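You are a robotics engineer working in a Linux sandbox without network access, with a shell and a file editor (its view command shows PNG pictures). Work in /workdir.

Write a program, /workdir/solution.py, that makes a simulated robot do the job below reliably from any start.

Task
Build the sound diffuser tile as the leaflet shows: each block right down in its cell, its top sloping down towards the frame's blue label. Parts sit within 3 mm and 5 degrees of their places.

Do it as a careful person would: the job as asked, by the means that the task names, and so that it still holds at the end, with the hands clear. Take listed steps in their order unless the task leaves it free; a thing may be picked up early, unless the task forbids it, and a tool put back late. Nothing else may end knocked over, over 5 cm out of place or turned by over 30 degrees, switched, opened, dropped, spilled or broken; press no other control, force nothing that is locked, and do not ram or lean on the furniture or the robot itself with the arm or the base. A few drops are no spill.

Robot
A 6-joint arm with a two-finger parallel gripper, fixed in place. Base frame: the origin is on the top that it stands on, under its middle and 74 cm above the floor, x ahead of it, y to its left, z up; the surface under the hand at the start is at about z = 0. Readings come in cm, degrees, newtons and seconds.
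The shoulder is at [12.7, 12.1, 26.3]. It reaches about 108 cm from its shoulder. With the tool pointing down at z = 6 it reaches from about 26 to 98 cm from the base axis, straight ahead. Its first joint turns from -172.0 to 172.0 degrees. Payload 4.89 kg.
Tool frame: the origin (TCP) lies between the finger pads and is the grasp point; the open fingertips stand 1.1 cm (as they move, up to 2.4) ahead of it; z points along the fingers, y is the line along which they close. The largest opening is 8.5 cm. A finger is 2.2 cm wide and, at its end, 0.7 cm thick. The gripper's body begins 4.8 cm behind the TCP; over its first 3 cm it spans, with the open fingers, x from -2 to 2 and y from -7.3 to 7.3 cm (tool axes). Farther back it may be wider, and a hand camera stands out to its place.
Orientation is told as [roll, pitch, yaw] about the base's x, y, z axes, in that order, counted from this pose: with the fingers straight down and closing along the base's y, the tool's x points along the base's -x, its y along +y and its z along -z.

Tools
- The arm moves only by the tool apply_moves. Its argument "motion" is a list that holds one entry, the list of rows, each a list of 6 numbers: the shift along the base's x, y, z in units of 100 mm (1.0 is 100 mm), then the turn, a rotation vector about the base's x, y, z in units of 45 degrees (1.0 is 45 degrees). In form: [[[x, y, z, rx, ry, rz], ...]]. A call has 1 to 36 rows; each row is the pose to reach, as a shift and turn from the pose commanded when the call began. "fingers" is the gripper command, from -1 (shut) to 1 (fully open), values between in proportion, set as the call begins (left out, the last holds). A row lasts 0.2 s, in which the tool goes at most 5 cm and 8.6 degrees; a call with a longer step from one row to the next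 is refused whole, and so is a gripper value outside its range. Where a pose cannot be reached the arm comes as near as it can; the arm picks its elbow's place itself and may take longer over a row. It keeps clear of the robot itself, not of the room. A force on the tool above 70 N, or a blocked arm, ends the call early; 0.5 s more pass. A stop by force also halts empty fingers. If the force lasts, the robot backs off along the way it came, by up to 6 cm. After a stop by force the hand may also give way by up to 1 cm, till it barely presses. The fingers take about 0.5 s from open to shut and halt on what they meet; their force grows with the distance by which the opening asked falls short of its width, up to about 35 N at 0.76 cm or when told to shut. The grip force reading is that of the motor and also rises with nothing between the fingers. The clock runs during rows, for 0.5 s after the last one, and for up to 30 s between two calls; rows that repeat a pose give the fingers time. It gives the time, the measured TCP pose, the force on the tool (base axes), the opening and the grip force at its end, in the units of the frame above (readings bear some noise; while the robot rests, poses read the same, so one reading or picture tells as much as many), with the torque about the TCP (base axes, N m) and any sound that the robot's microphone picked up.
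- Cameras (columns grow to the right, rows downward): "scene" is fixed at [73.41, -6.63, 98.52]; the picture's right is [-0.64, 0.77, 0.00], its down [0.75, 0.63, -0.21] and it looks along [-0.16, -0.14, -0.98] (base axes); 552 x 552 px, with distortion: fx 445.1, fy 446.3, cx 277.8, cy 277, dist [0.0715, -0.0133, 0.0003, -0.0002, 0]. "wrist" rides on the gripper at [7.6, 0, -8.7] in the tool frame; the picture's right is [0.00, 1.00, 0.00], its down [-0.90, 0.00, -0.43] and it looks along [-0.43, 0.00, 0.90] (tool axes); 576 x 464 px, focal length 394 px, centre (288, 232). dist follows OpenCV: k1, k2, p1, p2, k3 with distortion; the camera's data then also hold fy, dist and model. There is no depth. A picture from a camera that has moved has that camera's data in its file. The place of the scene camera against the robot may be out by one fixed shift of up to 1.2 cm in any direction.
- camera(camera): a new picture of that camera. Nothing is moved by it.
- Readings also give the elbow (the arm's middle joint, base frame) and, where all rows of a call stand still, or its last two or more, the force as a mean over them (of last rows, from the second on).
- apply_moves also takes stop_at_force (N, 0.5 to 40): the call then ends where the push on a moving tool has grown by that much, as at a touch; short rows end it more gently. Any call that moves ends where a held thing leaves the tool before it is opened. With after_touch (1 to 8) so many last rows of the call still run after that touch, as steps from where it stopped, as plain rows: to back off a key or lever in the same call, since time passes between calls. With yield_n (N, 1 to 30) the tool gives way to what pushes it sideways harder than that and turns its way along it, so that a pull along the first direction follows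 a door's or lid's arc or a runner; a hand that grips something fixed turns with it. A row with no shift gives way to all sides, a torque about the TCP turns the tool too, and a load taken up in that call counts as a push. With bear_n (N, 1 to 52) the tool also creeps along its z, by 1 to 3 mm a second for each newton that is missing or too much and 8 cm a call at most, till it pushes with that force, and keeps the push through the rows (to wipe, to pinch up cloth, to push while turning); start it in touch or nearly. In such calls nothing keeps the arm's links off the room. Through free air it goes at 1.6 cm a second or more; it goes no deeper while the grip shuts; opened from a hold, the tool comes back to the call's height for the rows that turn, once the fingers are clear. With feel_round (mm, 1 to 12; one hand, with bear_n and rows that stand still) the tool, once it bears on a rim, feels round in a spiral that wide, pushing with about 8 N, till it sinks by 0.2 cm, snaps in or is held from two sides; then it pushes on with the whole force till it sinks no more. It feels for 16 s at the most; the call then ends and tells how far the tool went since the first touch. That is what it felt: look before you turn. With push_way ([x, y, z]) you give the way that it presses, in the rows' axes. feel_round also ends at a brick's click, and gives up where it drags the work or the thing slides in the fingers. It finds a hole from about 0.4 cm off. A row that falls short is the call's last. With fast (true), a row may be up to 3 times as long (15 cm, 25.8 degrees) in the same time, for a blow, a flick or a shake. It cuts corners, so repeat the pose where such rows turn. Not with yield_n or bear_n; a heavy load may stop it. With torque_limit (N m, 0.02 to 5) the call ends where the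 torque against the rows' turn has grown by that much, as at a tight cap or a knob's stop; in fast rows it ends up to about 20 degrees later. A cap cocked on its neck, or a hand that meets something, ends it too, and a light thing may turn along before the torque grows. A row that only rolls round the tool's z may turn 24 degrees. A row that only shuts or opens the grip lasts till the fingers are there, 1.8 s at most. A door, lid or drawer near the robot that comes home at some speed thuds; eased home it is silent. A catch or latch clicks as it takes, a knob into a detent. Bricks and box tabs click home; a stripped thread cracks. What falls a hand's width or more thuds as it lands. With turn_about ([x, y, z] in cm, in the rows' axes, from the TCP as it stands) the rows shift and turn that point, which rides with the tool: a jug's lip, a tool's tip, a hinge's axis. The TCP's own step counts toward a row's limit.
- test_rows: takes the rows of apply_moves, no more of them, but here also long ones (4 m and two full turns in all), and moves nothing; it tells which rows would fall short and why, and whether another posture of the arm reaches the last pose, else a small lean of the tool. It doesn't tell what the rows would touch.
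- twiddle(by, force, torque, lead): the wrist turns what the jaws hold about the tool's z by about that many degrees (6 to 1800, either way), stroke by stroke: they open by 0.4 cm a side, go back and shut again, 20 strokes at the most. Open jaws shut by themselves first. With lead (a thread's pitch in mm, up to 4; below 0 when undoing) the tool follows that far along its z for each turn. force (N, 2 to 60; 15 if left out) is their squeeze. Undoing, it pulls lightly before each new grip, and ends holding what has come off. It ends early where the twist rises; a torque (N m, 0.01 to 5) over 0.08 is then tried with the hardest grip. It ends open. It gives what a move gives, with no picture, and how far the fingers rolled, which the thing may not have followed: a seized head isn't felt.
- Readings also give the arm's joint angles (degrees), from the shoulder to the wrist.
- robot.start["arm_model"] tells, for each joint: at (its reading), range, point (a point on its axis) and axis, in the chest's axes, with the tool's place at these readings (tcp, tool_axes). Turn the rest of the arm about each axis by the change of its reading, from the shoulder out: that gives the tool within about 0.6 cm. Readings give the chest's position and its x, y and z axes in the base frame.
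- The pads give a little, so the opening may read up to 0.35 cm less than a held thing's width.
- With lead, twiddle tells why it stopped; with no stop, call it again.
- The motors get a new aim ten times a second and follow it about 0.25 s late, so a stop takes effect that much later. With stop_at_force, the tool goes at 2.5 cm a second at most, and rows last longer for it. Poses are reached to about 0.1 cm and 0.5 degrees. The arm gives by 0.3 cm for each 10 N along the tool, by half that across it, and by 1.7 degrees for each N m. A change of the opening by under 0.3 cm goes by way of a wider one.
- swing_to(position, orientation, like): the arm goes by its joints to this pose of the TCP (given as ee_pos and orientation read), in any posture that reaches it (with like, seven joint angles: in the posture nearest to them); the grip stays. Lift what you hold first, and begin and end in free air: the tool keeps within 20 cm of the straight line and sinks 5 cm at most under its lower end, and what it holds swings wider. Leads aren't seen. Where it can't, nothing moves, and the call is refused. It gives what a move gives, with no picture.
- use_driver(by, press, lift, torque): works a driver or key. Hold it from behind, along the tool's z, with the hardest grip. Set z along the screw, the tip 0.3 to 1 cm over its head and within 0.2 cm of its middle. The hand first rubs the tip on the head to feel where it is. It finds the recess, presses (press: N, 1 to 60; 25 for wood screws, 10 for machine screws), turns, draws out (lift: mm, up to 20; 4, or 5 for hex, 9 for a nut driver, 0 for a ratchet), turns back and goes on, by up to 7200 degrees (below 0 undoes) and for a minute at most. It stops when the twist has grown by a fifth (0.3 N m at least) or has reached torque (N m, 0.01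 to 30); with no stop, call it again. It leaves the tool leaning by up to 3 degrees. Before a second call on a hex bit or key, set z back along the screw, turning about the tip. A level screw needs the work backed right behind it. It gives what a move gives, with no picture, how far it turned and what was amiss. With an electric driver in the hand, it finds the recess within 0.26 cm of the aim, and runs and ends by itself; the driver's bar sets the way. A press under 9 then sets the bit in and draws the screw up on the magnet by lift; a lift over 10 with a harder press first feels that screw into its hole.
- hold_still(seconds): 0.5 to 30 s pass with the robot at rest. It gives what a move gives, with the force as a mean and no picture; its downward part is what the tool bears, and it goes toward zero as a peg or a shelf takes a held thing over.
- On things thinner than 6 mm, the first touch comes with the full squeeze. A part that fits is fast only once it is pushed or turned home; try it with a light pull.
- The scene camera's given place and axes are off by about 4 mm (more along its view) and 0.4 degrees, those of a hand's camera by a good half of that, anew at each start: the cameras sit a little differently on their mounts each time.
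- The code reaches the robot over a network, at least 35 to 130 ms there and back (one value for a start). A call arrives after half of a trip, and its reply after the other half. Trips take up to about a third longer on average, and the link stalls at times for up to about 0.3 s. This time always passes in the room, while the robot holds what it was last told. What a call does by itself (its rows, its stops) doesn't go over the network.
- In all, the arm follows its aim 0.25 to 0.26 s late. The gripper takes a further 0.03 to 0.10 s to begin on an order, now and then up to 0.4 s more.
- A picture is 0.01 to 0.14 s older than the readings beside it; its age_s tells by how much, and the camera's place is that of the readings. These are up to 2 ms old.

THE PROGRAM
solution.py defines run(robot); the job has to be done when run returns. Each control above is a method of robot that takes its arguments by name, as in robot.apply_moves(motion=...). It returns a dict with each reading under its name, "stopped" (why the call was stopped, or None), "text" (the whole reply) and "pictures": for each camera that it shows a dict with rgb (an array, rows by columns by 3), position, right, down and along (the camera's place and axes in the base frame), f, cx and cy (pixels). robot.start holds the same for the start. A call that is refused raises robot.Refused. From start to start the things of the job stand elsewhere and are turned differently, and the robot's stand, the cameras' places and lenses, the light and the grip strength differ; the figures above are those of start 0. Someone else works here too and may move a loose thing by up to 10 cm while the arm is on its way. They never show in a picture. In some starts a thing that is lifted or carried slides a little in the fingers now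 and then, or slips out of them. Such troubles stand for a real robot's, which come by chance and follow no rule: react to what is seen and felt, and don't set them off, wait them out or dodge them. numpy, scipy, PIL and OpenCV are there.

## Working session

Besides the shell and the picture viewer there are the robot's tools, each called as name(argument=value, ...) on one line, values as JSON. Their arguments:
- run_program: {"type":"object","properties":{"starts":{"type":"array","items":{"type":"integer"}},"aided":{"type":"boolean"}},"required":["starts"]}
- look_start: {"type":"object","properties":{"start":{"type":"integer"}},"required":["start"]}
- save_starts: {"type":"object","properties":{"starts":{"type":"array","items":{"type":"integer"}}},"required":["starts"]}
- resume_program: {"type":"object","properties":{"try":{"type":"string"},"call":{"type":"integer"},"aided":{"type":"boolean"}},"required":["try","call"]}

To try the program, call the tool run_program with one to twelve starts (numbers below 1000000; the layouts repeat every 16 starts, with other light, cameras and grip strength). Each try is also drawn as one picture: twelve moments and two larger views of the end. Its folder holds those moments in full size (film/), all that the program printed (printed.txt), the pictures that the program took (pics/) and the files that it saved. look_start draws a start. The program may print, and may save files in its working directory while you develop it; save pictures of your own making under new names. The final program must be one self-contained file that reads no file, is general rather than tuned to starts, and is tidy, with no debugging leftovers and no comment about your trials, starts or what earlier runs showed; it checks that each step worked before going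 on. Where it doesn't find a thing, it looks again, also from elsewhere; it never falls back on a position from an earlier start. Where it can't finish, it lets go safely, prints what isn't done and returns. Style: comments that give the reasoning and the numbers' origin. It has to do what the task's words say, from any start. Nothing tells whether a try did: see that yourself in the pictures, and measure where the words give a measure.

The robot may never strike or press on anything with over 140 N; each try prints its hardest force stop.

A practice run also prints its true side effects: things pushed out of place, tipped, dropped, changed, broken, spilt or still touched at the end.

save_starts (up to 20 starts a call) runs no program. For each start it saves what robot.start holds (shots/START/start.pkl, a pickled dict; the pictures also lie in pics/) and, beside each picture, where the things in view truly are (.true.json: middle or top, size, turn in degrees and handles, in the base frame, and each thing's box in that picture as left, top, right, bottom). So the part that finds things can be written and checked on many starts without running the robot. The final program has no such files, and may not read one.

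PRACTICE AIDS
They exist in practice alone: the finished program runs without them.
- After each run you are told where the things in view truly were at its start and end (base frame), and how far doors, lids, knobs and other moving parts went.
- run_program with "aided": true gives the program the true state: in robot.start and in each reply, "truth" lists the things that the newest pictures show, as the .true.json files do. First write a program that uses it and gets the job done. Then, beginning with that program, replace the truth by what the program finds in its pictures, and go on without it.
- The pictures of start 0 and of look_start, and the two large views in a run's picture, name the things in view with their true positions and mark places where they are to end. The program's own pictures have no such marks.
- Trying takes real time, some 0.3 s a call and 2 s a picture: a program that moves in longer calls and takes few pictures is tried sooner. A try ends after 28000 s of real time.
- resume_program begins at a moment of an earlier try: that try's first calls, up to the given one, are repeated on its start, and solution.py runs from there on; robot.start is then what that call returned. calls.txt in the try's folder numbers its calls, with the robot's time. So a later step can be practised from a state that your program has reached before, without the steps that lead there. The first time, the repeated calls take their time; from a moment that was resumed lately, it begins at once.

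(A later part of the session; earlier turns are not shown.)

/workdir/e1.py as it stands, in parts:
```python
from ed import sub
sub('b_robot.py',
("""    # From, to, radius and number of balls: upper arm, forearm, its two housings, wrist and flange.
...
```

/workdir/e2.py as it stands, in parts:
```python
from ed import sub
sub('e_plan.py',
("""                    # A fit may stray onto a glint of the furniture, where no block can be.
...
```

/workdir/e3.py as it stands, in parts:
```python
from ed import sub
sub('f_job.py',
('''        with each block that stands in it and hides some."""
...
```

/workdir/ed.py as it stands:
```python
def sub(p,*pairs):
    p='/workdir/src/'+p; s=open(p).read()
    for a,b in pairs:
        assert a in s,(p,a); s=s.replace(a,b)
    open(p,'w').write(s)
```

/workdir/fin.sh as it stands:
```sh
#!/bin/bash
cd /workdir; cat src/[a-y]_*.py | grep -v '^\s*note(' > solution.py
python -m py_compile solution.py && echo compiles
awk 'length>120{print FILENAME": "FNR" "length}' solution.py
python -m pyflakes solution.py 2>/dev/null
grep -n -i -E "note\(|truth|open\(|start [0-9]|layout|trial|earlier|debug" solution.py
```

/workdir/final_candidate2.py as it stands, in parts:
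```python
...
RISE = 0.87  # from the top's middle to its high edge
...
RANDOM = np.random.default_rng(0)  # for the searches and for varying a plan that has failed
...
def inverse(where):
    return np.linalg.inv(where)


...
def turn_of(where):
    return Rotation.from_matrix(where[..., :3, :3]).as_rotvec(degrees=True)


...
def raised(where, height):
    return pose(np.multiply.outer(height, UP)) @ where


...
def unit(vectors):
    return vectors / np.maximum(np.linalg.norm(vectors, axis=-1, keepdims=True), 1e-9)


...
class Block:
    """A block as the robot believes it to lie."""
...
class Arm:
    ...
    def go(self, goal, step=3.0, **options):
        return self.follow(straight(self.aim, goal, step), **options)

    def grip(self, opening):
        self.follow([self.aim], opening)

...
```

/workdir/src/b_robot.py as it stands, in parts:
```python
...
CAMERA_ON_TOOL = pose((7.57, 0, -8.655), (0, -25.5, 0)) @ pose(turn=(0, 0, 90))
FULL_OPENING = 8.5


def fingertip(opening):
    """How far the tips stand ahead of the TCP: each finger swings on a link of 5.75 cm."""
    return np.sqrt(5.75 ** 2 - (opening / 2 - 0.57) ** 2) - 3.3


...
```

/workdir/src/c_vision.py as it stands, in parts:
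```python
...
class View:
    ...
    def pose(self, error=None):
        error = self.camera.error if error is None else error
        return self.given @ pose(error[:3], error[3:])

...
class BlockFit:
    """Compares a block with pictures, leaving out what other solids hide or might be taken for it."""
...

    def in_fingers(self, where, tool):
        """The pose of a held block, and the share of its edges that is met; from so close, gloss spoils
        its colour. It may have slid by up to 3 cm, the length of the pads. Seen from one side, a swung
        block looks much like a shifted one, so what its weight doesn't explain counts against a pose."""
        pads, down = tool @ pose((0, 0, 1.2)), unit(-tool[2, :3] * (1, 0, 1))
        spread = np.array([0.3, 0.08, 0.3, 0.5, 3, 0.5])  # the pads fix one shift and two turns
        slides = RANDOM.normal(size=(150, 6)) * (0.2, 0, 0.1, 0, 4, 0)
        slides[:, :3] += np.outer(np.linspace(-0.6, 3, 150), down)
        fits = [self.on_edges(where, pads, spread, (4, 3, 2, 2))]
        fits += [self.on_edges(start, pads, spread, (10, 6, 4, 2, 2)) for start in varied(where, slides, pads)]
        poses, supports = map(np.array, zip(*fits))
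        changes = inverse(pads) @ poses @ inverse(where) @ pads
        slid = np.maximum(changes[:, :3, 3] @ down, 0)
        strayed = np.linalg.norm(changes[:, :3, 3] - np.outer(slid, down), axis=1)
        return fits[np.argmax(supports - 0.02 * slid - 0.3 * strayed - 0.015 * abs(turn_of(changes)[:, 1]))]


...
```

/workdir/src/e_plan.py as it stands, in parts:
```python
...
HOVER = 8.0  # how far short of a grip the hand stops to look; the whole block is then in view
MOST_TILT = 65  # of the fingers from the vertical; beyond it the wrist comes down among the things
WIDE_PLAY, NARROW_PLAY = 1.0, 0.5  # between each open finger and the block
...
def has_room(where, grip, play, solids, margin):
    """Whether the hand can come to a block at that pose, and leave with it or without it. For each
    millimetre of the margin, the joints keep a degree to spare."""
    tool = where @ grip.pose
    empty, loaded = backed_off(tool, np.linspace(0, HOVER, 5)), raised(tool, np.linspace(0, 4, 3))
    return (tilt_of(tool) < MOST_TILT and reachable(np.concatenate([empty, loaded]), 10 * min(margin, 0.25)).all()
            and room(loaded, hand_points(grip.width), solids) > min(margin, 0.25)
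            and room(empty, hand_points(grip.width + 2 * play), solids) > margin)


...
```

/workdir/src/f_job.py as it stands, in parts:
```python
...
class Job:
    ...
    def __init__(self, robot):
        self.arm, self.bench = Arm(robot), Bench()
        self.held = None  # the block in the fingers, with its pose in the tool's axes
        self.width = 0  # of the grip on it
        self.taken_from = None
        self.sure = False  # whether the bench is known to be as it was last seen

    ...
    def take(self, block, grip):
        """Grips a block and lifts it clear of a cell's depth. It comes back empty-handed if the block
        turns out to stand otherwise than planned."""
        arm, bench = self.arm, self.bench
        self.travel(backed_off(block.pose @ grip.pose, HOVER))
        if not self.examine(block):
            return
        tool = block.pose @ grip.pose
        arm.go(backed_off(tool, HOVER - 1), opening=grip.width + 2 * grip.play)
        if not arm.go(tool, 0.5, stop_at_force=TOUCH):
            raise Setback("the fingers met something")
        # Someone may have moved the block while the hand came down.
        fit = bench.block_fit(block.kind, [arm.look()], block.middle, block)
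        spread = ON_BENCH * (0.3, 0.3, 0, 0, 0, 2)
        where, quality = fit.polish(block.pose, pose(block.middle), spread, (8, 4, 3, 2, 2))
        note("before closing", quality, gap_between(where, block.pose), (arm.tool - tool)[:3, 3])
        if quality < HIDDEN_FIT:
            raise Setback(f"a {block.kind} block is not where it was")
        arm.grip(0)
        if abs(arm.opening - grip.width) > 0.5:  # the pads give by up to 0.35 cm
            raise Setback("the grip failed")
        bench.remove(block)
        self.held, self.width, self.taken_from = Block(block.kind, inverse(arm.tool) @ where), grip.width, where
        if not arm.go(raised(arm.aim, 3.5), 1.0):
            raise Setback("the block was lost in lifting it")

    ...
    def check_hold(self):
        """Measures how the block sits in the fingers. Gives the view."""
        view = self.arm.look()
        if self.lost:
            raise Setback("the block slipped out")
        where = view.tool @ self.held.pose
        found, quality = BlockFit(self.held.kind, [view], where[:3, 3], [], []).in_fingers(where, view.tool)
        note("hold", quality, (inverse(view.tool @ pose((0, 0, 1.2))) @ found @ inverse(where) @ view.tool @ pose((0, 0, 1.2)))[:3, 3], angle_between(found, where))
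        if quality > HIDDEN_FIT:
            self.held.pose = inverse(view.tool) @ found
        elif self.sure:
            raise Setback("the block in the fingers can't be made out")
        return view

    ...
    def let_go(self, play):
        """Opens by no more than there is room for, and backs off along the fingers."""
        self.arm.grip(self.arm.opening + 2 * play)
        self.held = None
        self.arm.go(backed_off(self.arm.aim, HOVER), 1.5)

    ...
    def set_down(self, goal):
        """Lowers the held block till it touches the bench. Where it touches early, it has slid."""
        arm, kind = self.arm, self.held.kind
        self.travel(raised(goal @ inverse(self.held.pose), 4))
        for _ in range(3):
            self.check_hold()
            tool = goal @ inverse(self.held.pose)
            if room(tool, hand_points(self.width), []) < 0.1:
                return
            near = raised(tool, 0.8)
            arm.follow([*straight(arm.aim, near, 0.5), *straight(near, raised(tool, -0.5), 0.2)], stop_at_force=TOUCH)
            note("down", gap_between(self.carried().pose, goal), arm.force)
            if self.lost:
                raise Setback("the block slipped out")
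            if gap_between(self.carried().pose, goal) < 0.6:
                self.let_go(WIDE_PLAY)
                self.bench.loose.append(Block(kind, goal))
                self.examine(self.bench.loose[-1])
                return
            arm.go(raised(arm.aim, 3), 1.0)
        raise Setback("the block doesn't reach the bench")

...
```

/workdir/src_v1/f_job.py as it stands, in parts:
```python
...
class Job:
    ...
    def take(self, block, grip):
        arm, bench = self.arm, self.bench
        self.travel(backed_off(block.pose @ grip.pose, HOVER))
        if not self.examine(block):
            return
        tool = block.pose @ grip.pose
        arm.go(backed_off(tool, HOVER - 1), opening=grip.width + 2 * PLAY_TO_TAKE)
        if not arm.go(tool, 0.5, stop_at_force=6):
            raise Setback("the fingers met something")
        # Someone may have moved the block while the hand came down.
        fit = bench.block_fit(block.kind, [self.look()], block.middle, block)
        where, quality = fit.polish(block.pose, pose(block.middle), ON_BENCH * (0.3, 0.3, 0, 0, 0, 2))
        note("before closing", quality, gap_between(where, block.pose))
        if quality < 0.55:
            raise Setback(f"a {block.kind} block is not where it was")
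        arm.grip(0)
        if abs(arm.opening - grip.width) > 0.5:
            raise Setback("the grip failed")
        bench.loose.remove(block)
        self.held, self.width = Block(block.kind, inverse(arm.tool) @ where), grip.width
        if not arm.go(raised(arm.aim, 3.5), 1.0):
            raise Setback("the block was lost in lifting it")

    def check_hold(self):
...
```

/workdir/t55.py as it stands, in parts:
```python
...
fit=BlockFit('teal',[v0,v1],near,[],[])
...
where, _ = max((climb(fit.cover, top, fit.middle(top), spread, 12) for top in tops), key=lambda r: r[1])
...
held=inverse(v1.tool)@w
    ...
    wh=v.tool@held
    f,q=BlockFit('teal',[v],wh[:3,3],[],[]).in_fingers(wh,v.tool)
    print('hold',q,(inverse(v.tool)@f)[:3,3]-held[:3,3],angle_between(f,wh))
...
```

View /workdir/v/a.png

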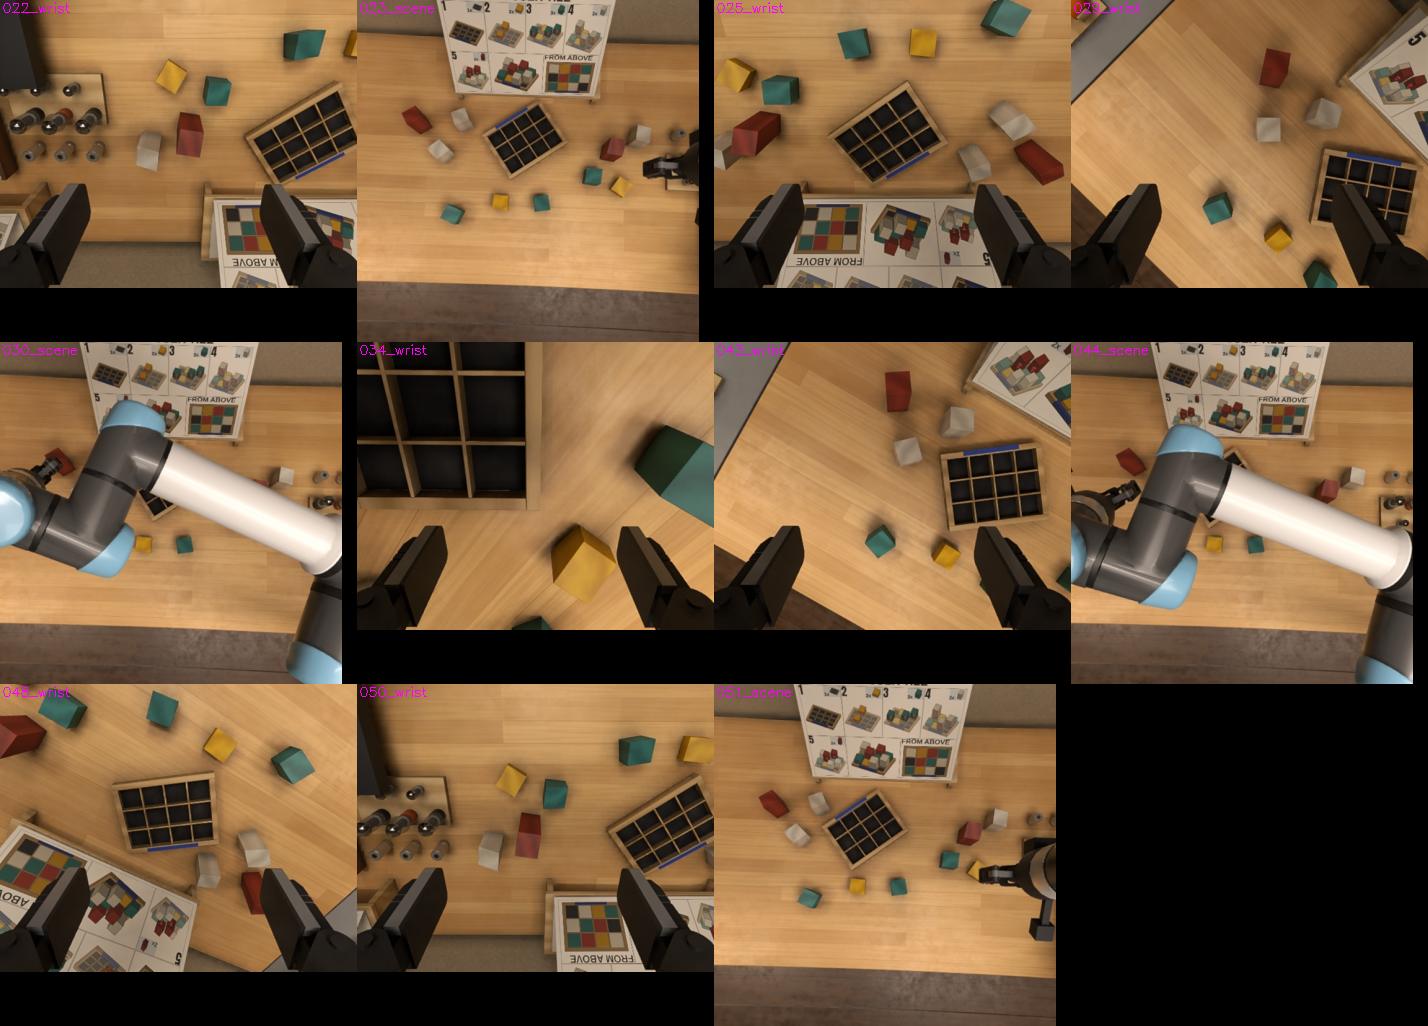

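```bash
cd /workdir; cp -r src src_v5; cat > /tmp/e.py <<'E'
import sys; sys.path.insert(0,'/workdir')
from ed import sub
sub('c_vision.py',
('''    def in_fingers(self, where, tool):
        """The pose of a held block, and the share of its edges that is met; from so close, gloss spoils
        its colour. It may have slid by up to 3 cm, the length of the pads. Seen from one side, a swung
        block looks much like a shifted one, so what its weight doesn't explain counts against a pose."""
        pads, down = tool @ pose((0, 0, 1.2)), unit(-tool[2, :3] * (1, 0, 1))
''','''    def in_fingers(self, where, tool, tool_at_grip):
        """The pose of a held block, and the share of its edges that is met; from so close, gloss spoils
        its colour. It may have slid down the length of the pads, at any tilt that the hand has had since
        the grip. Seen from one side, a swung block looks much like a shifted one, so what its weight
        doesn't explain counts against a pose."""
        pads = tool @ pose((0, 0, 1.2))
        downs = unit(-np.linspace(tool_at_grip[2, :3], tool[2, :3], 9) * (1, 0, 1))
'''),
('''np.outer(np.linspace(-0.6, 3, 150), down)''','''np.linspace(-0.6, MOST_SLIDE, 150)[:, None] * RANDOM.choice(downs, 150)'''),
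('''        slid = np.maximum(changes[:, :3, 3] @ down, 0)
        strayed = np.linalg.norm(changes[:, :3, 3] - np.outer(slid, down), axis=1)
        return fits[np.argmax(supports - 0.02 * slid - 0.3 * strayed - 0.015 * abs(turn_of(changes)[:, 1]))]
''','''        slid = np.maximum(changes[:, :3, 3] @ downs.T, 0)
        strayed = np.linalg.norm(changes[:, None, :3, 3] - slid[..., None] * downs, axis=2)
        doubt = (0.02 * slid + 0.3 * strayed).min(1) + 0.015 * abs(turn_of(changes)[:, 1])
        return fits[np.argmax(supports - doubt)]
'''))
sub('b_robot.py',('''FULL_OPENING = 8.5
''','''FULL_OPENING = 8.5
MOST_SLIDE = 3.0  # of a block that is still held: about the length of the pads
'''))
sub('f_job.py',
('''        self.taken_from = None
''','''        self.taken_from = self.tool_at_grip = None
'''),
('''        self.held, self.width, self.taken_from = Block(block.kind, inverse(arm.tool) @ where), grip.width, where
        if not arm.go(raised(arm.aim, 3.5), 1.0):
''','''        self.held, self.width = Block(block.kind, inverse(arm.tool) @ where), grip.width
        self.taken_from, self.tool_at_grip = where, arm.tool
        if not arm.go(raised(arm.aim, LIFT), 1.0):
'''),
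('''        found, quality = BlockFit(self.held.kind, [view], where[:3, 3], [], []).in_fingers(where, view.tool)
''','''        fit = BlockFit(self.held.kind, [view], where[:3, 3], [], [])
        found, quality = fit.in_fingers(where, view.tool, self.tool_at_grip)
'''),
('''Where it touches early, it has slid."""''','''Where it touches early, it has slid, so it is
        measured again; in the end the touch is trusted, as far as a slide can explain it."""'''),
('''        for _ in range(3):
            self.check_hold()
            tool = goal''','''        for allowed in (0.6, 0.6, MOST_SLIDE):
            self.check_hold()
            tool = goal'''),
('''goal) < 0.6:
                self.let_go(WIDE''','''goal) < allowed:
                self.let_go(WIDE'''))
sub('e_plan.py',
('''MOST_TILT = 65''','''LIFT = 4.2  # after a grip; should the block slip out there, the fingers shut 0.5 cm above its high edge
MOST_TILT = 65'''),
('''raised(tool, np.linspace(0, 4, 3))''','''raised(tool, np.linspace(0, LIFT, 3))'''))
E
python /tmp/e.py; sed -i 's/in_fingers(wh,v.tool)/in_fingers(wh,v.tool,v1.tool)/' t55.py; python t55.py | grep hold; python -c "
from dev import *
print(fingertip(4.5),fingertip(0.9),fingertip(0))
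print('tip above high edge', 4.2-2.6-RISE-(fingertip(0.5)-fingertip(4.5)))"
```

```text
hold 0.7786407456802793 [-1.38 -0.    2.27] 4.303761344823587
hold 0.7675340753758028 [-1.39  0.01  2.26] 4.603303448076211
2.1990999263515842 2.4487476897146916 2.4216780755299405
tip above high edge 0.48801117943258243
```

View /workdir/v/a.png

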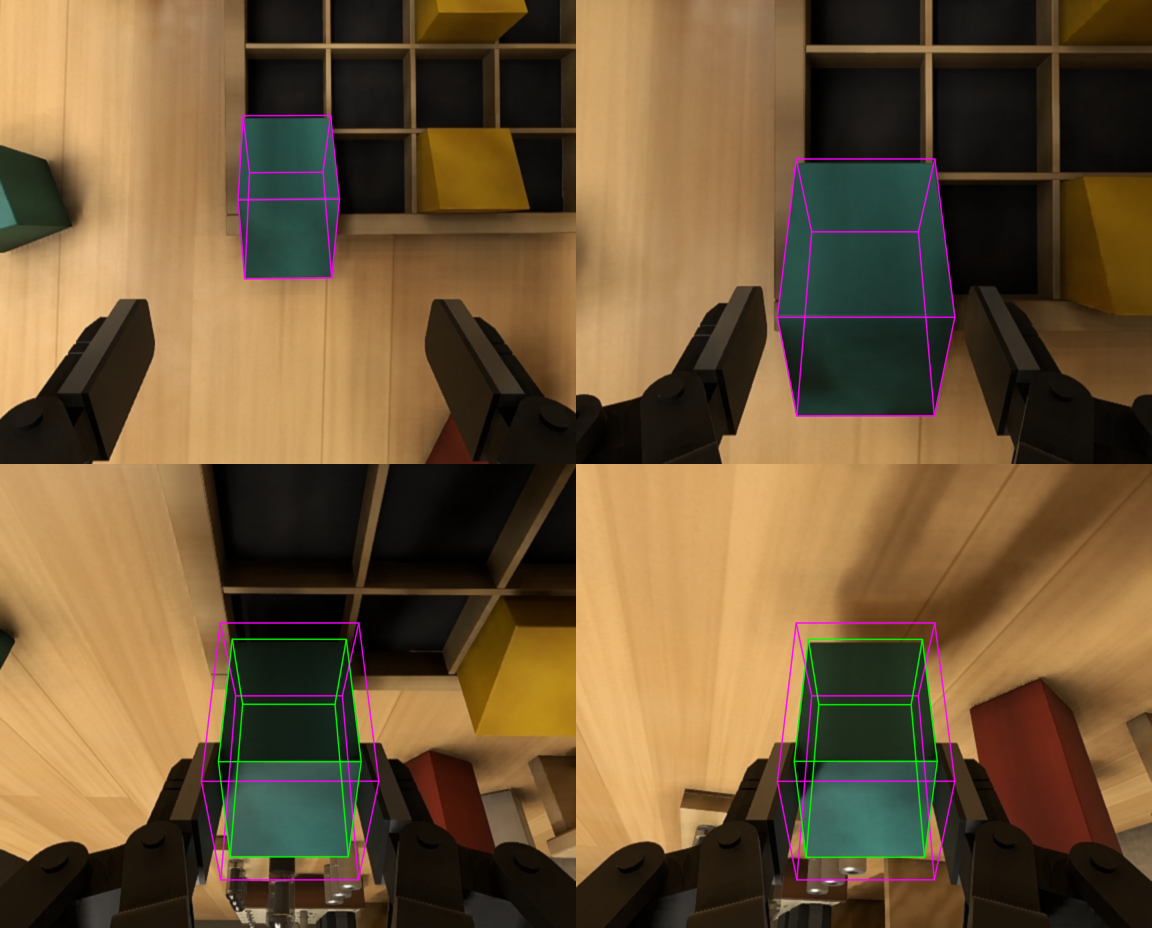

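```bash
cd /workdir; timeout 560 python dry.py 2>&1 | tail -20 | cut -c1-200; ./fin.sh; cp solution.py final_candidate3.py; md5sum solution.py; cat chk.py | cut -c1-220 | head -40
```

```text
0 10 y y t t#20 t w#20 w/15 w r r 10 1.8s
1 10 y y t t t w w w r R>#20/30 r 10 2.3s
2 10 y y t t/15 t w w w r r 10 1.2s
3 10 y Y>/15 y t/15 t t w w W>#100/60 w r R>/45 r 10 7.3s
4 10 PULL(0.9,16) y y t t t w w#20 w r r 10 2.3s
5 10 PULL(3.4,8) y Y> y t t t w w#20 w r r/15 10 3.8s
6 10 PULL(0.9,8) y y t t/15 t w/15 w/15 w r R>/45 r 10 2.2s
7 10 PULL(1.4,16) y y t t t w w#20/15 w r r/15 10 1.5s
8 10 PULL(0.9,0) y y t t t w#20 w w#20 r r 10 1.4s
9 10 PULL(4.4,16) y Y>/15 y t#20 t t w w w r r/15 10 5.3s
10 10 y y t t t w w w#20 r r 10 1.3s
11 9 y y t t t w w 7 1.0s
12 10 y y t t t w w w r r#20/15 10 1.3s
13 10 y Y>/15 y t t t w w w r r#20/15 10 3.1s
14 10 y y t t t#20/15 w w W>#100/15 w r R>#20/30 r 10 2.8s
15 10 y Y>#20 y t/15 t t w w/15 w r r 10 4.6s
compiles
5078b38747374f3d506ff59830958f45  solution.py
import numpy as np,sys
# per line: start | frame x y yaw | y y t t t w w w r r as x y z yaw (true end states as reported)
D="""160|62.1 -28.4 178|64.4 -33.3 3.4 178 64.8 -23.5 3.4 178 54.6 -33.0 4.6 178 69.6 -23.7 4.6 178 59.7 -28.3 4.6 178 69.3 -33.5 5.9 178 54.8 -28.1 5.9 178 59.9 -23.4 5.9 178 59.5 -33.1 7.1 178 64.6 -28.4 7.1 178
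161|57.9 -34.4 162|58.7 -39.7 3.4 162 61.7 -30.4 3.4 162 49.4 -36.7 4.6 162 66.4 -31.9 4.6 162 55.6 -33.6 4.6 162 63.4 -41.2 5.9 162 57.1 -28.9 5.9 162 50.9 -32.1 5.9 162 54.1 -38.2 7.1 162 60.2 -35.1 7.1 162
162|55.4 -33.0 175|58.3 -28.4 3.4 175 57.4 -38.1 3.4 175 47.7 -37.4 4.6 176 63.1 -28.8 4.6 175 52.9 -32.8 4.6 175 62.3 -38.5 5.9 175 53.3 -27.9 5.9 175 48.1 -32.4 5.9 175 52.6 -37.7 7.1 175 57.8 -33.2 7.1 175
163|14.3 -56.9 137|12.8 -62.2 3.4 137 19.5 -55.0 3.4 137 12.6 -55.3 4.6 137 23.1 -58.3 4.6 137 5.7 -55.5 4.6 137 16.4 -65.4 5.9 137 9.0 -51.9 5.9 137 15.9 -51.7 5.9 137 16.1 -58.5 7.1 137 9.2 -58.8 7.1 138
164|34.8 -42.5 -177|37.4 -47.2 3.4 -177 37.0 -37.5 3.4 -177 41.8 -37.3 4.6 -177 32.4 -42.6 4.6 -177 27.7 -47.7 4.6 -177 42.3 -47.0 5.9 -177 32.1 -37.7 5.9 -177 27.5 -42.8 5.9 -177 32.5 -47.5 7.1 -178 37.2 -42.4 7.1 -177
165|55.8 -38.1 -5|53.0 -42.8 3.4 -5 53.7 -33.1 3.4 -5 48.1 -42.4 4.6 -5 58.2 -38.4 4.6 -5 63.5 -33.9 4.6 -5 48.9 -32.7 5.9 -5 57.8 -43.2 5.9 -5 63.1 -38.7 5.9 -5 58.6 -33.4 7.1 -5 53.4 -38.0 7.1 -5
166|68.2 -34.0 28|63.8 -30.8 3.4 28 68.4 -39.5 3.4 28 72.4 -26.3 4.6 28 64.1 -41.7 4.6 28 70.4 -32.9 4.6 28 72.7 -37.1 5.9 28 74.7 -30.6 5.9 28 59.5 -33.1 5.9 28 68.1 -28.6 7.1 28 66.1 -35.2 7.1 28
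167|67.2 -33.9 -82|71.7 -30.8 3.4 -82 62.0 -32.2 3.4 -82 67.6 -36.3 4.6 -82 61.4 -27.3 4.6 -82 73.1 -40.5 4.6 -82 71.0 -26.0 5.9 -82 62.8 -37.0 5.9 -82 68.3 -41.2 5.9 -82 72.4 -35.6 7.1 -82 66.9 -31.4 7.1 -82
168|47.3 -36.4 -65|50.7 -32.1 3.4 -65 41.8 -36.3 3.4 -65 48.3 -38.7 4.6 -65 39.8 -31.8 4.6 -66 54.8 -41.0 4.6 -65 48.6 -27.7 5.9 -65 50.4 -43.1 5.9 -65 43.9 -40.7 5.9 -65 52.7 -36.6 7.1 -65 46.3 -34.2 7.1 -65
169|59.8 -34.9 97|55.3 -37.9 3.4 97 65.0 -36.8 3.4 96 59.6 -32.5 4.6 97 65.6 -41.7 4.6 97 54.2 -28.2 4.6 97 64.4 -32.0 5.9 97 59.0 -27.7 5.9 97 55.9 -42.8 5.9 97 54.8 -33.1 7.1 97 60.1 -37.4 7.1 97
170|58.9 -27.8 157|59.3 -33.3 3.4 157 63.0 -24.3 3.4 157 50.3 -29.5 4.6 157 67.6 -26.2 4.6 157 56.7 -26.9 4.6 157 63.7 -35.2 5.9 157 52.2 -25.0 5.9 157 58.5 -22.4 5.9 157 61.2 -28.8 7.1 157 54.8 -31.4 7.1 157
171|56.0 -26.7 84|50.9 -28.7 3.4 84 60.6 -29.6 3.4 84 51.8 -19.0 4.6 84 60.1 -34.5 4.6 84 56.2 -24.3 4.6 84 61.1 -24.8 5.9 84 56.7 -19.4 5.9 84 50.4 -33.5 5.9 84 51.4 -23.8 7.1 84 55.7 -29.2 7.1 84
172|52.2 -33.5 171|55.5 -29.1 3.4 171 53.8 -38.7 3.4 170 44.2 -37.2 4.6 171 60.3 -29.9 4.6 171 49.9 -33.2 4.6 171 58.7 -39.6 5.9 171 45.0 -32.3 5.9 170 50.6 -28.3 5.9 171 49.1 -37.9 7.1 171 54.6 -34.0 7.1 171
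173|55.8 -31.8 173|58.9 -27.3 3.4 173 57.7 -37.0 3.4 173 53.4 -31.5 4.6 173 63.7 -27.8 4.6 173 48.0 -35.8 4.6 173 62.6 -37.5 5.9 173 48.6 -31.0 5.9 173 54.0 -26.7 5.9 173 52.8 -36.4 7.1 173 58.2 -32.1 7.1 173
174|22.7 63.3 -89|27.5 65.8 3.4 -90 17.8 65.6 3.4 -89 27.6 56.0 4.6 -89 17.8 70.6 4.6 -89 22.7 60.9 4.6 -89 27.4 70.7 5.9 -89 17.8 60.8 5.9 -89 22.8 55.9 5.9 -89 27.6 60.9 7.1 -89 22.6 65.7 7.1 -89
175|61.9 -36.6 173|64.9 -32.0 3.4 174 63.8 -41.7 3.4 173 59.5 -36.3 4.6 173 69.8 -32.5 4.6 173 54.1 -40.6 4.6 173 68.7 -42.3 5.9 174 54.7 -35.8 5.9 173 60.1 -31.4 5.9 173 59.0 -41.2 7.1 174 64.4 -36.9 7.1 173
176|61.9 -28.4 178|64.2 -33.4 3.4 178 64.6 -23.6 3.4 178 54.4 -33.0 4.6 178 69.4 -23.9 4.6 178 59.5 -28.3 4.6 178 69.1 -33.6 5.9 178 54.6 -28.1 5.9 178 59.7 -23.5 5.9 178 59.3 -33.2 7.1 178 64.4 -28.5 7.1 178
179|14.4 -56.9 137|12.8 -62.1 3.4 137 19.5 -55.0 3.4 137 12.6 -55.2 4.6 137 23.1 -58.4 4.6 137 5.7 -55.4 4.6 137 16.4 -65.5 5.9 137 9.1 -51.9 5.9 137 16.0 -51.7 5.9 137 16.2 -58.6 7.1 137 9.3 -58.8 7.1 136
181|55.4 -38.0 -5|53.4 -32.9 3.4 -5 52.5 -42.6 3.4 -5 63.2 -33.8 4.6 -5 47.6 -42.1 4.6 -5 57.8 -38.2 4.6 -5 48.6 -32.4 5.9 -6 62.7 -38.6 5.9 -5 57.4 -43.0 5.9 -5 58.3 -33.3 7.1 -6 52.9 -37.7 7.1 -5
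185|59.6 -34.4 96|55.1 -37.4 3.4 96 64.7 -36.3 3.4 96 59.4 -31.9 4.6 96 65.3 -41.2 4.6 97 54.0 -27.7 4.6 96 64.2 -31.5 5.9 96 58.8 -27.1 5.9 96 55.6 -42.2 5.9 97 54.5 -32.5 7.1 96 59.9 -36.8 7.1 96"""
Z=dict(y=3.4,t=4.6,w=5.9,r=7.1)
for l in D.split('\n'):
    s,f,b=l.split('|'); x,y,a=map(float,f.split()); b=np.array(b.split(),float).reshape(10,4)
    c,n=np.cos(np.radians(a)),np.sin(np.radians(a)); loc=(b[:,:2]-(x,y))@np.array([[c,-n],[n,c]])
    col=np.round(loc[:,0]/4.87+1.5).astype(int); row=np.round(1-loc[:,1]/4.87).astype(int)
    m=['-']*12
    for k,r,q in zip('yytttwwwrr',row,col): m[4*r+q]=k
    err=np.hypot(loc[:,0]-(col-1.5)*4.87,loc[:,1]-(1-row)*4.87).max()
    print(s,''.join(m)=='wyrt-rtwtyw-',f'off {10*err:.1f} mm',f"z {abs(b[:,2]-[Z[k] for k in 'yytttwwwrr']).max():.1f}",f'turn {abs((b[:,3]-a+180)%360-180).max():.0f}')
```

run_program(starts=[216,217,218,219,220,221,222,223])

```text
start 216: the program ran to its end; ended at 451 s after 191 calls; force stops 0; side effects: none; picture: runs/042_start216/film.png
truly, at the start (base frame, cm): diffuser frame middle [47.6, -36.3, 1.3], turned -65.0 degrees; short diffuser block middle [67.1, -20.7, 2.3], turned -117.0 degrees; short diffuser block middle [14.6, -32.2, 2.3], turned -154.0 degrees; medium diffuser block middle [37.5, -16.1, 3.5], turned -52.0 degrees; medium diffuser block middle [80.0, -28.8, 3.5], turned -170.0 degrees; medium diffuser block middle [30.0, -25.1, 3.5], turned 62.0 degrees; tall diffuser block middle [65.8, -32.6, 4.8], turned -66.0 degrees; tall diffuser block middle [21.7, -40.7, 4.8], turned 18.0 degrees; tall diffuser block middle [68.4, -39.5, 4.8], turned -4.0 degrees; tallest diffuser block middle [28.8, -39.7, 6.0], turned -16.0 degrees; tallest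 diffuser block middle [78.4, -41.7, 6.0], turned 104.0 degrees; leaflet middle [47.5, -57.5, 20.3], turned -178.0 degrees
truly, at the end (base frame, cm): diffuser frame middle [47.2, -36.1, 1.3], turned -65.0 degrees; short diffuser block middle [50.6, -31.9, 3.4], turned -65.0 degrees; short diffuser block middle [41.8, -35.9, 3.4], turned -65.0 degrees; medium diffuser block middle [48.2, -38.3, 4.6], turned -65.0 degrees; medium diffuser block middle [39.7, -31.5, 4.6], turned -66.0 degrees; medium diffuser block middle [54.7, -40.7, 4.6], turned -65.0 degrees; tall diffuser block middle [48.6, -27.4, 5.9], turned -66.0 degrees; tall diffuser block middle [50.3, -42.8, 5.9], turned -65.0 degrees; tall diffuser block middle [43.8, -40.4, 5.9], turned -65.0 degrees; tallest diffuser block middle [52.7, -36.3, 7.1], turned -65.0 degrees; tallest diffuser block middle [46.2, -33.9, 7.1], turned -65.0 degrees; leaflet middle [47.5, -57.5, 20.3], turned -178.0 degrees
The tile is built.

start 217: the program ran to its end; ended at 552 s after 244 calls; force stops 0; side effects: none; picture: runs/042_start217/film.png
truly, at the start (base frame, cm): diffuser frame middle [59.4, -38.8, 1.3], turned 80.0 degrees; short diffuser block middle [69.8, -15.6, 2.3], turned -125.0 degrees; short diffuser block middle [30.4, -15.0, 2.3], turned -148.0 degrees; medium diffuser block middle [44.4, -22.6, 3.5], turned 132.0 degrees; medium diffuser block middle [85.3, -24.1, 3.5], turned 122.0 degrees; medium diffuser block middle [41.9, -33.3, 3.5], turned 90.0 degrees; tall diffuser block middle [74.6, -32.7, 4.8], turned -154.0 degrees; tall diffuser block middle [32.2, -43.7, 4.8], turned 87.0 degrees; tall diffuser block middle [78.9, -40.5, 4.8], turned 16.0 degrees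; tallest diffuser block middle [41.6, -42.9, 6.0], turned 144.0 degrees; tallest diffuser block middle [90.9, -37.0, 6.0], turned -172.0 degrees; output valve middle [11.4, -29.0, 5.5], turned 180.0 degrees; valve shield middle [10.7, -37.5, 2.7], turned 0.0 degrees; small valve middle [8.4, -23.0, 3.9], turned 180.0 degrees; rectifier valve middle [5.2, -29.0, 5.7], turned -180.0 degrees; valve shield middle [3.7, -37.5, 2.7], turned 0.0 degrees
truly, at the end (base frame, cm): diffuser frame middle [59.5, -34.4, 1.3], turned 96.0 degrees; short diffuser block middle [54.9, -37.4, 3.4], turned 96.0 degrees; short diffuser block middle [64.6, -36.3, 3.4], turned 97.0 degrees; medium diffuser block middle [59.2, -32.0, 4.6], turned 97.0 degrees; medium diffuser block middle [65.2, -41.2, 4.6], turned 96.0 degrees; medium diffuser block middle [53.8, -27.7, 4.6], turned 96.0 degrees; tall diffuser block middle [64.1, -31.5, 5.9], turned 97.0 degrees; tall diffuser block middle [58.7, -27.2, 5.9], turned 96.0 degrees; tall diffuser block middle [55.4, -42.2, 5.9], turned 97.0 degrees; tallest diffuser block middle [54.4, -32.6, 7.1], turned 96.0 degrees; tallest diffuser block middle [59.7, -36.9, 7.1], turned 97.0 degrees; leaflet middle [58.4, -57.4, 20.3], turned -179.0 degrees
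Looking again: the block slipped out.
The tile is built.

start 218: the program ran to its end; ended at 432 s after 191 calls; force stops 0; side effects: none; picture: runs/042_start218/film.png
truly, at the start (base frame, cm): diffuser frame middle [58.8, -28.1, 1.3], turned 157.0 degrees; short diffuser block middle [78.1, -25.7, 2.3], turned -123.0 degrees; short diffuser block middle [35.7, -11.5, 2.3], turned -175.0 degrees; medium diffuser block middle [48.3, -11.2, 3.5], turned 31.0 degrees; medium diffuser block middle [81.0, -11.9, 3.5], turned 117.0 degrees; medium diffuser block middle [37.6, -21.9, 3.5], turned 92.0 degrees; tall diffuser block middle [81.3, -33.4, 4.8], turned -130.0 degrees; tall diffuser block middle [85.2, -44.0, 4.8], turned -10.0 degrees; tallest diffuser block middle [33.1, -48.1, 6.0], turned 179.0 degrees; tallest diffuser block middle [91.3, -23.8, 6.0], turned -58.0 degrees
truly, at the end (base frame, cm): diffuser frame middle [58.9, -28.0, 1.3], turned 156.0 degrees; short diffuser block middle [59.2, -33.5, 3.4], turned 156.0 degrees; short diffuser block middle [63.1, -24.6, 3.4], turned 157.0 degrees; medium diffuser block middle [50.3, -29.5, 4.6], turned 156.0 degrees; medium diffuser block middle [67.6, -26.5, 4.6], turned 156.0 degrees; medium diffuser block middle [56.7, -27.1, 4.6], turned 156.0 degrees; tall diffuser block middle [63.6, -35.5, 5.9], turned 156.0 degrees; tall diffuser block middle [52.2, -25.1, 5.9], turned 156.0 degrees; tall diffuser block middle [58.6, -22.6, 5.9], turned 157.0 degrees; tallest diffuser block middle [54.7, -31.5, 7.1], turned 156.0 degrees; tallest diffuser block middle [61.2, -29.0, 7.1], turned 156.0 degrees; leaflet middle [59.0, -57.3, 20.3], turned 178.0 degrees
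The tile is built.

start 219: the program ran to its end; ended at 468 s after 204 calls; force stops 0; side effects: none; picture: runs/042_start219/film.png
truly, at the start (base frame, cm): diffuser frame middle [55.6, -26.7, 1.3], turned 83.0 degrees; short diffuser block middle [73.5, -19.4, 2.3], turned -97.0 degrees; short diffuser block middle [27.8, -28.7, 2.3], turned -150.0 degrees; medium diffuser block middle [39.5, -23.5, 3.5], turned -21.0 degrees; medium diffuser block middle [84.9, -20.4, 3.5], turned -11.0 degrees; medium diffuser block middle [41.2, -38.4, 3.5], turned 115.0 degrees; tall diffuser block middle [79.9, -31.6, 4.8], turned 165.0 degrees; tall diffuser block middle [18.5, -25.2, 4.8], turned 102.0 degrees; tall diffuser block middle [72.9, -40.9, 4.8], turned -11.0 degrees; tallest diffuser block middle [29.9, -42.0, 6.0], turned -1.0 degrees; tallest diffuser block middle [89.3, -29.5, 6.0], turned -74.0 degrees
truly, at the end (base frame, cm): diffuser frame middle [55.7, -26.8, 1.3], turned 83.0 degrees; short diffuser block middle [50.6, -28.6, 3.4], turned 83.0 degrees; short diffuser block middle [60.3, -29.8, 3.4], turned 83.0 degrees; medium diffuser block middle [51.7, -19.0, 4.6], turned 84.0 degrees; medium diffuser block middle [59.7, -34.6, 4.6], turned 84.0 degrees; medium diffuser block middle [56.0, -24.4, 4.6], turned 83.0 degrees; tall diffuser block middle [60.9, -25.0, 5.9], turned 83.0 degrees; tall diffuser block middle [56.6, -19.6, 5.9], turned 83.0 degrees; tall diffuser block middle [50.1, -33.5, 5.9], turned 83.0 degrees; tallest diffuser block middle [51.2, -23.9, 7.1], turned 83.0 degrees; tallest diffuser block middle [55.5, -29.3, 7.1], turned 83.0 degrees; leaflet middle [58.2, -57.6, 20.3], turned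 180.0 degrees
The tile is built.

start 220: the program ran to its end; ended at 656 s after 280 calls; force stops 0; side effects: none; picture: runs/042_start220/film.png
truly, at the start (base frame, cm): diffuser frame middle [52.0, -33.6, 1.3], turned 170.0 degrees; short diffuser block middle [70.5, -22.7, 2.3], turned -113.0 degrees; short diffuser block middle [29.2, -19.7, 2.3], turned -177.0 degrees; medium diffuser block middle [38.8, -16.4, 3.5], turned 23.0 degrees; medium diffuser block middle [85.7, -10.0, 3.5], turned 99.0 degrees; medium diffuser block middle [31.6, -30.4, 3.5], turned 85.0 degrees; tall diffuser block middle [72.9, -33.7, 4.8], turned 163.0 degrees; tall diffuser block middle [22.2, -37.1, 4.8], turned -105.0 degrees; tall diffuser block middle [75.0, -41.2, 4.8], turned -21.0 degrees; tallest diffuser block middle [31.2, -40.5, 6.0], turned 66.0 degrees; tallest diffuser block middle [87.3, -44.3, 6.0], turned 137.0 degrees; output valve middle [6.4, -29.0, 5.5], turned -180.0 degrees; valve shield middle [5.7, -37.5, 2.7], turned 0.0 degrees; rectifier valve middle [0.2, -29.0, 5.7], turned -180.0 degrees; leaflet middle [53.0, -57.4, 20.3], turned -180.0 degrees; valve shield middle [-1.3, -37.5, 2.7], turned 0.0 degrees
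truly, at the end (base frame, cm): diffuser frame middle [52.2, -33.6, 1.3], turned 169.0 degrees; short diffuser block middle [53.7, -38.8, 3.4], turned 169.0 degrees; short diffuser block middle [55.5, -29.3, 3.4], turned 169.0 degrees; medium diffuser block middle [44.1, -37.0, 4.6], turned 169.0 degrees; medium diffuser block middle [49.8, -33.1, 4.6], turned 170.0 degrees; medium diffuser block middle [60.3, -30.2, 4.6], turned 169.0 degrees; tall diffuser block middle [58.5, -39.7, 5.9], turned 169.0 degrees; tall diffuser block middle [45.0, -32.2, 5.9], turned 169.0 degrees; tall diffuser block middle [50.8, -28.3, 5.9], turned 169.0 degrees; tallest diffuser block middle [48.9, -37.9, 7.1], turned 169.0 degrees; tallest diffuser block middle [54.6, -34.1, 7.1], turned 169.0 degrees; leaflet middle [53.0, -57.4, 20.3], turned -180.0 degrees
Looking again: a yellow block is not where it was.
Looking again: the block slipped out.
Looking again: the block was lost in lifting it.
The tile is built.

start 221: the program ran to its end; ended at 487 s after 222 calls; force stops 0; side effects: none; picture: runs/042_start221/film.png
truly, at the start (base frame, cm): diffuser frame middle [55.8, -31.9, 1.3], turned 173.0 degrees; short diffuser block middle [80.9, -24.4, 2.3], turned -67.0 degrees; short diffuser block middle [28.1, -34.9, 2.3], turned 154.0 degrees; medium diffuser block middle [37.4, -20.2, 3.5], turned -4.0 degrees; medium diffuser block middle [82.8, -16.1, 3.5], turned 91.0 degrees; medium diffuser block middle [38.9, -30.8, 3.5], turned 87.0 degrees; tall diffuser block middle [76.7, -34.9, 4.8], turned 4.0 degrees; tall diffuser block middle [22.7, -22.9, 4.8], turned -164.0 degrees; tall diffuser block middle [76.3, -41.7, 4.8], turned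 -24.0 degrees; tallest diffuser block middle [38.8, -41.3, 6.0], turned -129.0 degrees; tallest diffuser block middle [96.2, -36.1, 6.0], turned 154.0 degrees
truly, at the end (base frame, cm): diffuser frame middle [55.9, -31.6, 1.3], turned 174.0 degrees; short diffuser block middle [58.9, -27.1, 3.4], turned 174.0 degrees; short diffuser block middle [57.8, -36.7, 3.4], turned 174.0 degrees; medium diffuser block middle [53.6, -31.3, 4.6], turned 174.0 degrees; medium diffuser block middle [63.8, -27.5, 4.6], turned 174.0 degrees; medium diffuser block middle [48.1, -35.7, 4.6], turned 174.0 degrees; tall diffuser block middle [62.7, -37.3, 5.9], turned 174.0 degrees; tall diffuser block middle [48.7, -30.8, 5.9], turned 174.0 degrees; tall diffuser block middle [54.1, -26.5, 5.9], turned 174.0 degrees; tallest diffuser block middle [53.0, -36.2, 7.1], turned 174.0 degrees; tallest diffuser block middle [58.4, -31.9, 7.1], turned 174.0 degrees; leaflet middle [58.4, -58.3, 20.3], turned -179.0 degrees
Looking again: the fingers met something.
The tile is built.

start 222: the program ran to its end; ended at 485 s after 221 calls; force stops 0; side effects: none; picture: runs/042_start222/film.png
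truly, at the start (base frame, cm): diffuser frame middle [23.0, 63.2, 1.3], turned -89.0 degrees; short diffuser block middle [13.4, 83.3, 2.3], turned -18.0 degrees; short diffuser block middle [7.6, 37.7, 2.3], turned -114.0 degrees; medium diffuser block middle [15.4, 47.8, 3.5], turned 97.0 degrees; medium diffuser block middle [24.2, 89.5, 3.5], turned 139.0 degrees; medium diffuser block middle [34.1, 47.6, 3.5], turned 168.0 degrees; tall diffuser block middle [27.2, 80.3, 4.8], turned -13.0 degrees; tall diffuser block middle [26.6, 36.4, 4.8], turned 152.0 degrees; tall diffuser block middle [38.5, 86.8, 4.8], turned 165.0 degrees; tallest diffuser block middle [37.3, 35.1, 6.0], turned -150.0 degrees; tallest diffuser block middle [33.6, 95.3, 6.0], turned -132.0 degrees; leaflet middle [52.4, 63.0, 20.3], turned -90.0 degrees; output valve middle [24.0, 16.4, 5.5], turned -90.0 degrees; valve shield middle [32.5, 15.7, 2.7], turned 90.0 degrees; small valve middle [18.0, 13.4, 3.9], turned -90.0 degrees
truly, at the end (base frame, cm): diffuser frame middle [22.8, 63.3, 1.3], turned -89.0 degrees; short diffuser block middle [27.6, 65.9, 3.4], turned -89.0 degrees; short diffuser block middle [17.8, 65.7, 3.4], turned -89.0 degrees; medium diffuser block middle [27.9, 56.2, 4.6], turned -89.0 degrees; medium diffuser block middle [17.7, 70.6, 4.6], turned -89.0 degrees; medium diffuser block middle [22.9, 60.9, 4.6], turned -89.0 degrees; tall diffuser block middle [27.5, 70.8, 5.9], turned -89.0 degrees; tall diffuser block middle [17.9, 60.8, 5.9], turned -89.0 degrees; tall diffuser block middle [22.9, 56.1, 5.9], turned -89.0 degrees; tallest diffuser block middle [27.7, 61.0, 7.1], turned -89.0 degrees; tallest diffuser block middle [22.7, 65.8, 7.1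], turned -89.0 degrees; leaflet middle [52.4, 63.0, 20.3], turned -90.0 degrees
The tile is built.

start 223: the program ran to its end; ended at 450 s after 204 calls; force stops 0; side effects: none; picture: runs/042_start223/film.png
truly, at the start (base frame, cm): diffuser frame middle [61.9, -36.7, 1.3], turned 173.0 degrees; short diffuser block middle [73.1, -13.6, 2.3], turned -92.0 degrees; short diffuser block middle [33.9, -16.0, 2.3], turned 156.0 degrees; medium diffuser block middle [85.4, -11.3, 3.5], turned 31.0 degrees; medium diffuser block middle [41.1, -32.5, 3.5], turned 100.0 degrees; tall diffuser block middle [69.8, -20.6, 4.8], turned -161.0 degrees; tall diffuser block middle [33.4, -31.6, 4.8], turned 113.0 degrees; tall diffuser block middle [88.2, -38.2, 4.8], turned 83.0 degrees; tallest diffuser block middle [37.6, -39.5, 6.0], turned -173.0 degrees; tallest diffuser block middle [89.9, -24.0, 6.0], turned -156.0 degrees
truly, at the end (base frame, cm): diffuser frame middle [61.9, -36.5, 1.3], turned 173.0 degrees; short diffuser block middle [64.9, -32.0, 3.4], turned 173.0 degrees; short diffuser block middle [63.8, -41.7, 3.4], turned 173.0 degrees; medium diffuser block middle [59.5, -36.3, 4.6], turned 173.0 degrees; medium diffuser block middle [69.8, -32.5, 4.6], turned 173.0 degrees; medium diffuser block middle [54.1, -40.6, 4.6], turned 174.0 degrees; tall diffuser block middle [68.7, -42.2, 5.9], turned 173.0 degrees; tall diffuser block middle [54.7, -35.7, 5.9], turned 173.0 degrees; tall diffuser block middle [60.1, -31.4, 5.9], turned 173.0 degrees; tallest diffuser block middle [59.0, -41.1, 7.1], turned 174.0 degrees; tallest diffuser block middle [64.4, -36.8, 7.1], turned 173.0 degrees; leaflet middle [63.5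, -57.6, 20.3], turned -179.0 degrees
The tile is built.
```

```bash
cd /workdir; cat > chk2.py <<'E'
import re
src=open('/workdir/chk.py').read()
D=open('/workdir/ends3.txt').read().strip()
exec(re.sub(r'D=""".*?"""','',src,flags=re.S))
E
cat > ends3.txt <<'E'
216|47.2 -36.1 -65|50.6 -31.9 3.4 -65 41.8 -35.9 3.4 -65 48.2 -38.3 4.6 -65 39.7 -31.5 4.6 -66 54.7 -40.7 4.6 -65 48.6 -27.4 5.9 -66 50.3 -42.8 5.9 -65 43.8 -40.4 5.9 -65 52.7 -36.3 7.1 -65 46.2 -33.9 7.1 -65
217|59.5 -34.4 96|54.9 -37.4 3.4 96 64.6 -36.3 3.4 97 59.2 -32.0 4.6 97 65.2 -41.2 4.6 96 53.8 -27.7 4.6 96 64.1 -31.5 5.9 97 58.7 -27.2 5.9 96 55.4 -42.2 5.9 97 54.4 -32.6 7.1 96 59.7 -36.9 7.1 97
218|58.9 -28.0 156|59.2 -33.5 3.4 156 63.1 -24.6 3.4 157 50.3 -29.5 4.6 156 67.6 -26.5 4.6 156 56.7 -27.1 4.6 156 63.6 -35.5 5.9 156 52.2 -25.1 5.9 156 58.6 -22.6 5.9 157 54.7 -31.5 7.1 156 61.2 -29.0 7.1 156
219|55.7 -26.8 83|50.6 -28.6 3.4 83 60.3 -29.8 3.4 83 51.7 -19.0 4.6 84 59.7 -34.6 4.6 84 56.0 -24.4 4.6 83 60.9 -25.0 5.9 83 56.6 -19.6 5.9 83 50.1 -33.5 5.9 83 51.2 -23.9 7.1 83 55.5 -29.3 7.1 83
220|52.2 -33.6 169|53.7 -38.8 3.4 169 55.5 -29.3 3.4 169 44.1 -37.0 4.6 169 49.8 -33.1 4.6 170 60.3 -30.2 4.6 169 58.5 -39.7 5.9 169 45.0 -32.2 5.9 169 50.8 -28.3 5.9 169 48.9 -37.9 7.1 169 54.6 -34.1 7.1 169
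221|55.9 -31.6 174|58.9 -27.1 3.4 174 57.8 -36.7 3.4 174 53.6 -31.3 4.6 174 63.8 -27.5 4.6 174 48.1 -35.7 4.6 174 62.7 -37.3 5.9 174 48.7 -30.8 5.9 174 54.1 -26.5 5.9 174 53.0 -36.2 7.1 174 58.4 -31.9 7.1 174
222|22.8 63.3 -89|27.6 65.9 3.4 -89 17.8 65.7 3.4 -89 27.9 56.2 4.6 -89 17.7 70.6 4.6 -89 22.9 60.9 4.6 -89 27.5 70.8 5.9 -89 17.9 60.8 5.9 -89 22.9 56.1 5.9 -89 27.7 61.0 7.1 -89 22.7 65.8 7.1 -89
223|61.9 -36.5 173|64.9 -32.0 3.4 173 63.8 -41.7 3.4 173 59.5 -36.3 4.6 173 69.8 -32.5 4.6 173 54.1 -40.6 4.6 174 68.7 -42.2 5.9 173 54.7 -35.7 5.9 173 60.1 -31.4 5.9 173 59.0 -41.1 7.1 174 64.4 -36.8 7.1 173
E
python chk2.py
```

```text
216 True off 0.8 mm z 0.0 turn 1
217 True off 1.1 mm z 0.0 turn 1
218 True off 0.9 mm z 0.0 turn 1
219 True off 1.3 mm z 0.0 turn 1
220 True off 0.9 mm z 0.0 turn 1
221 True off 1.3 mm z 0.0 turn 0
222 True off 1.6 mm z 0.0 turn 0
223 True off 1.6 mm z 0.0 turn 1
```

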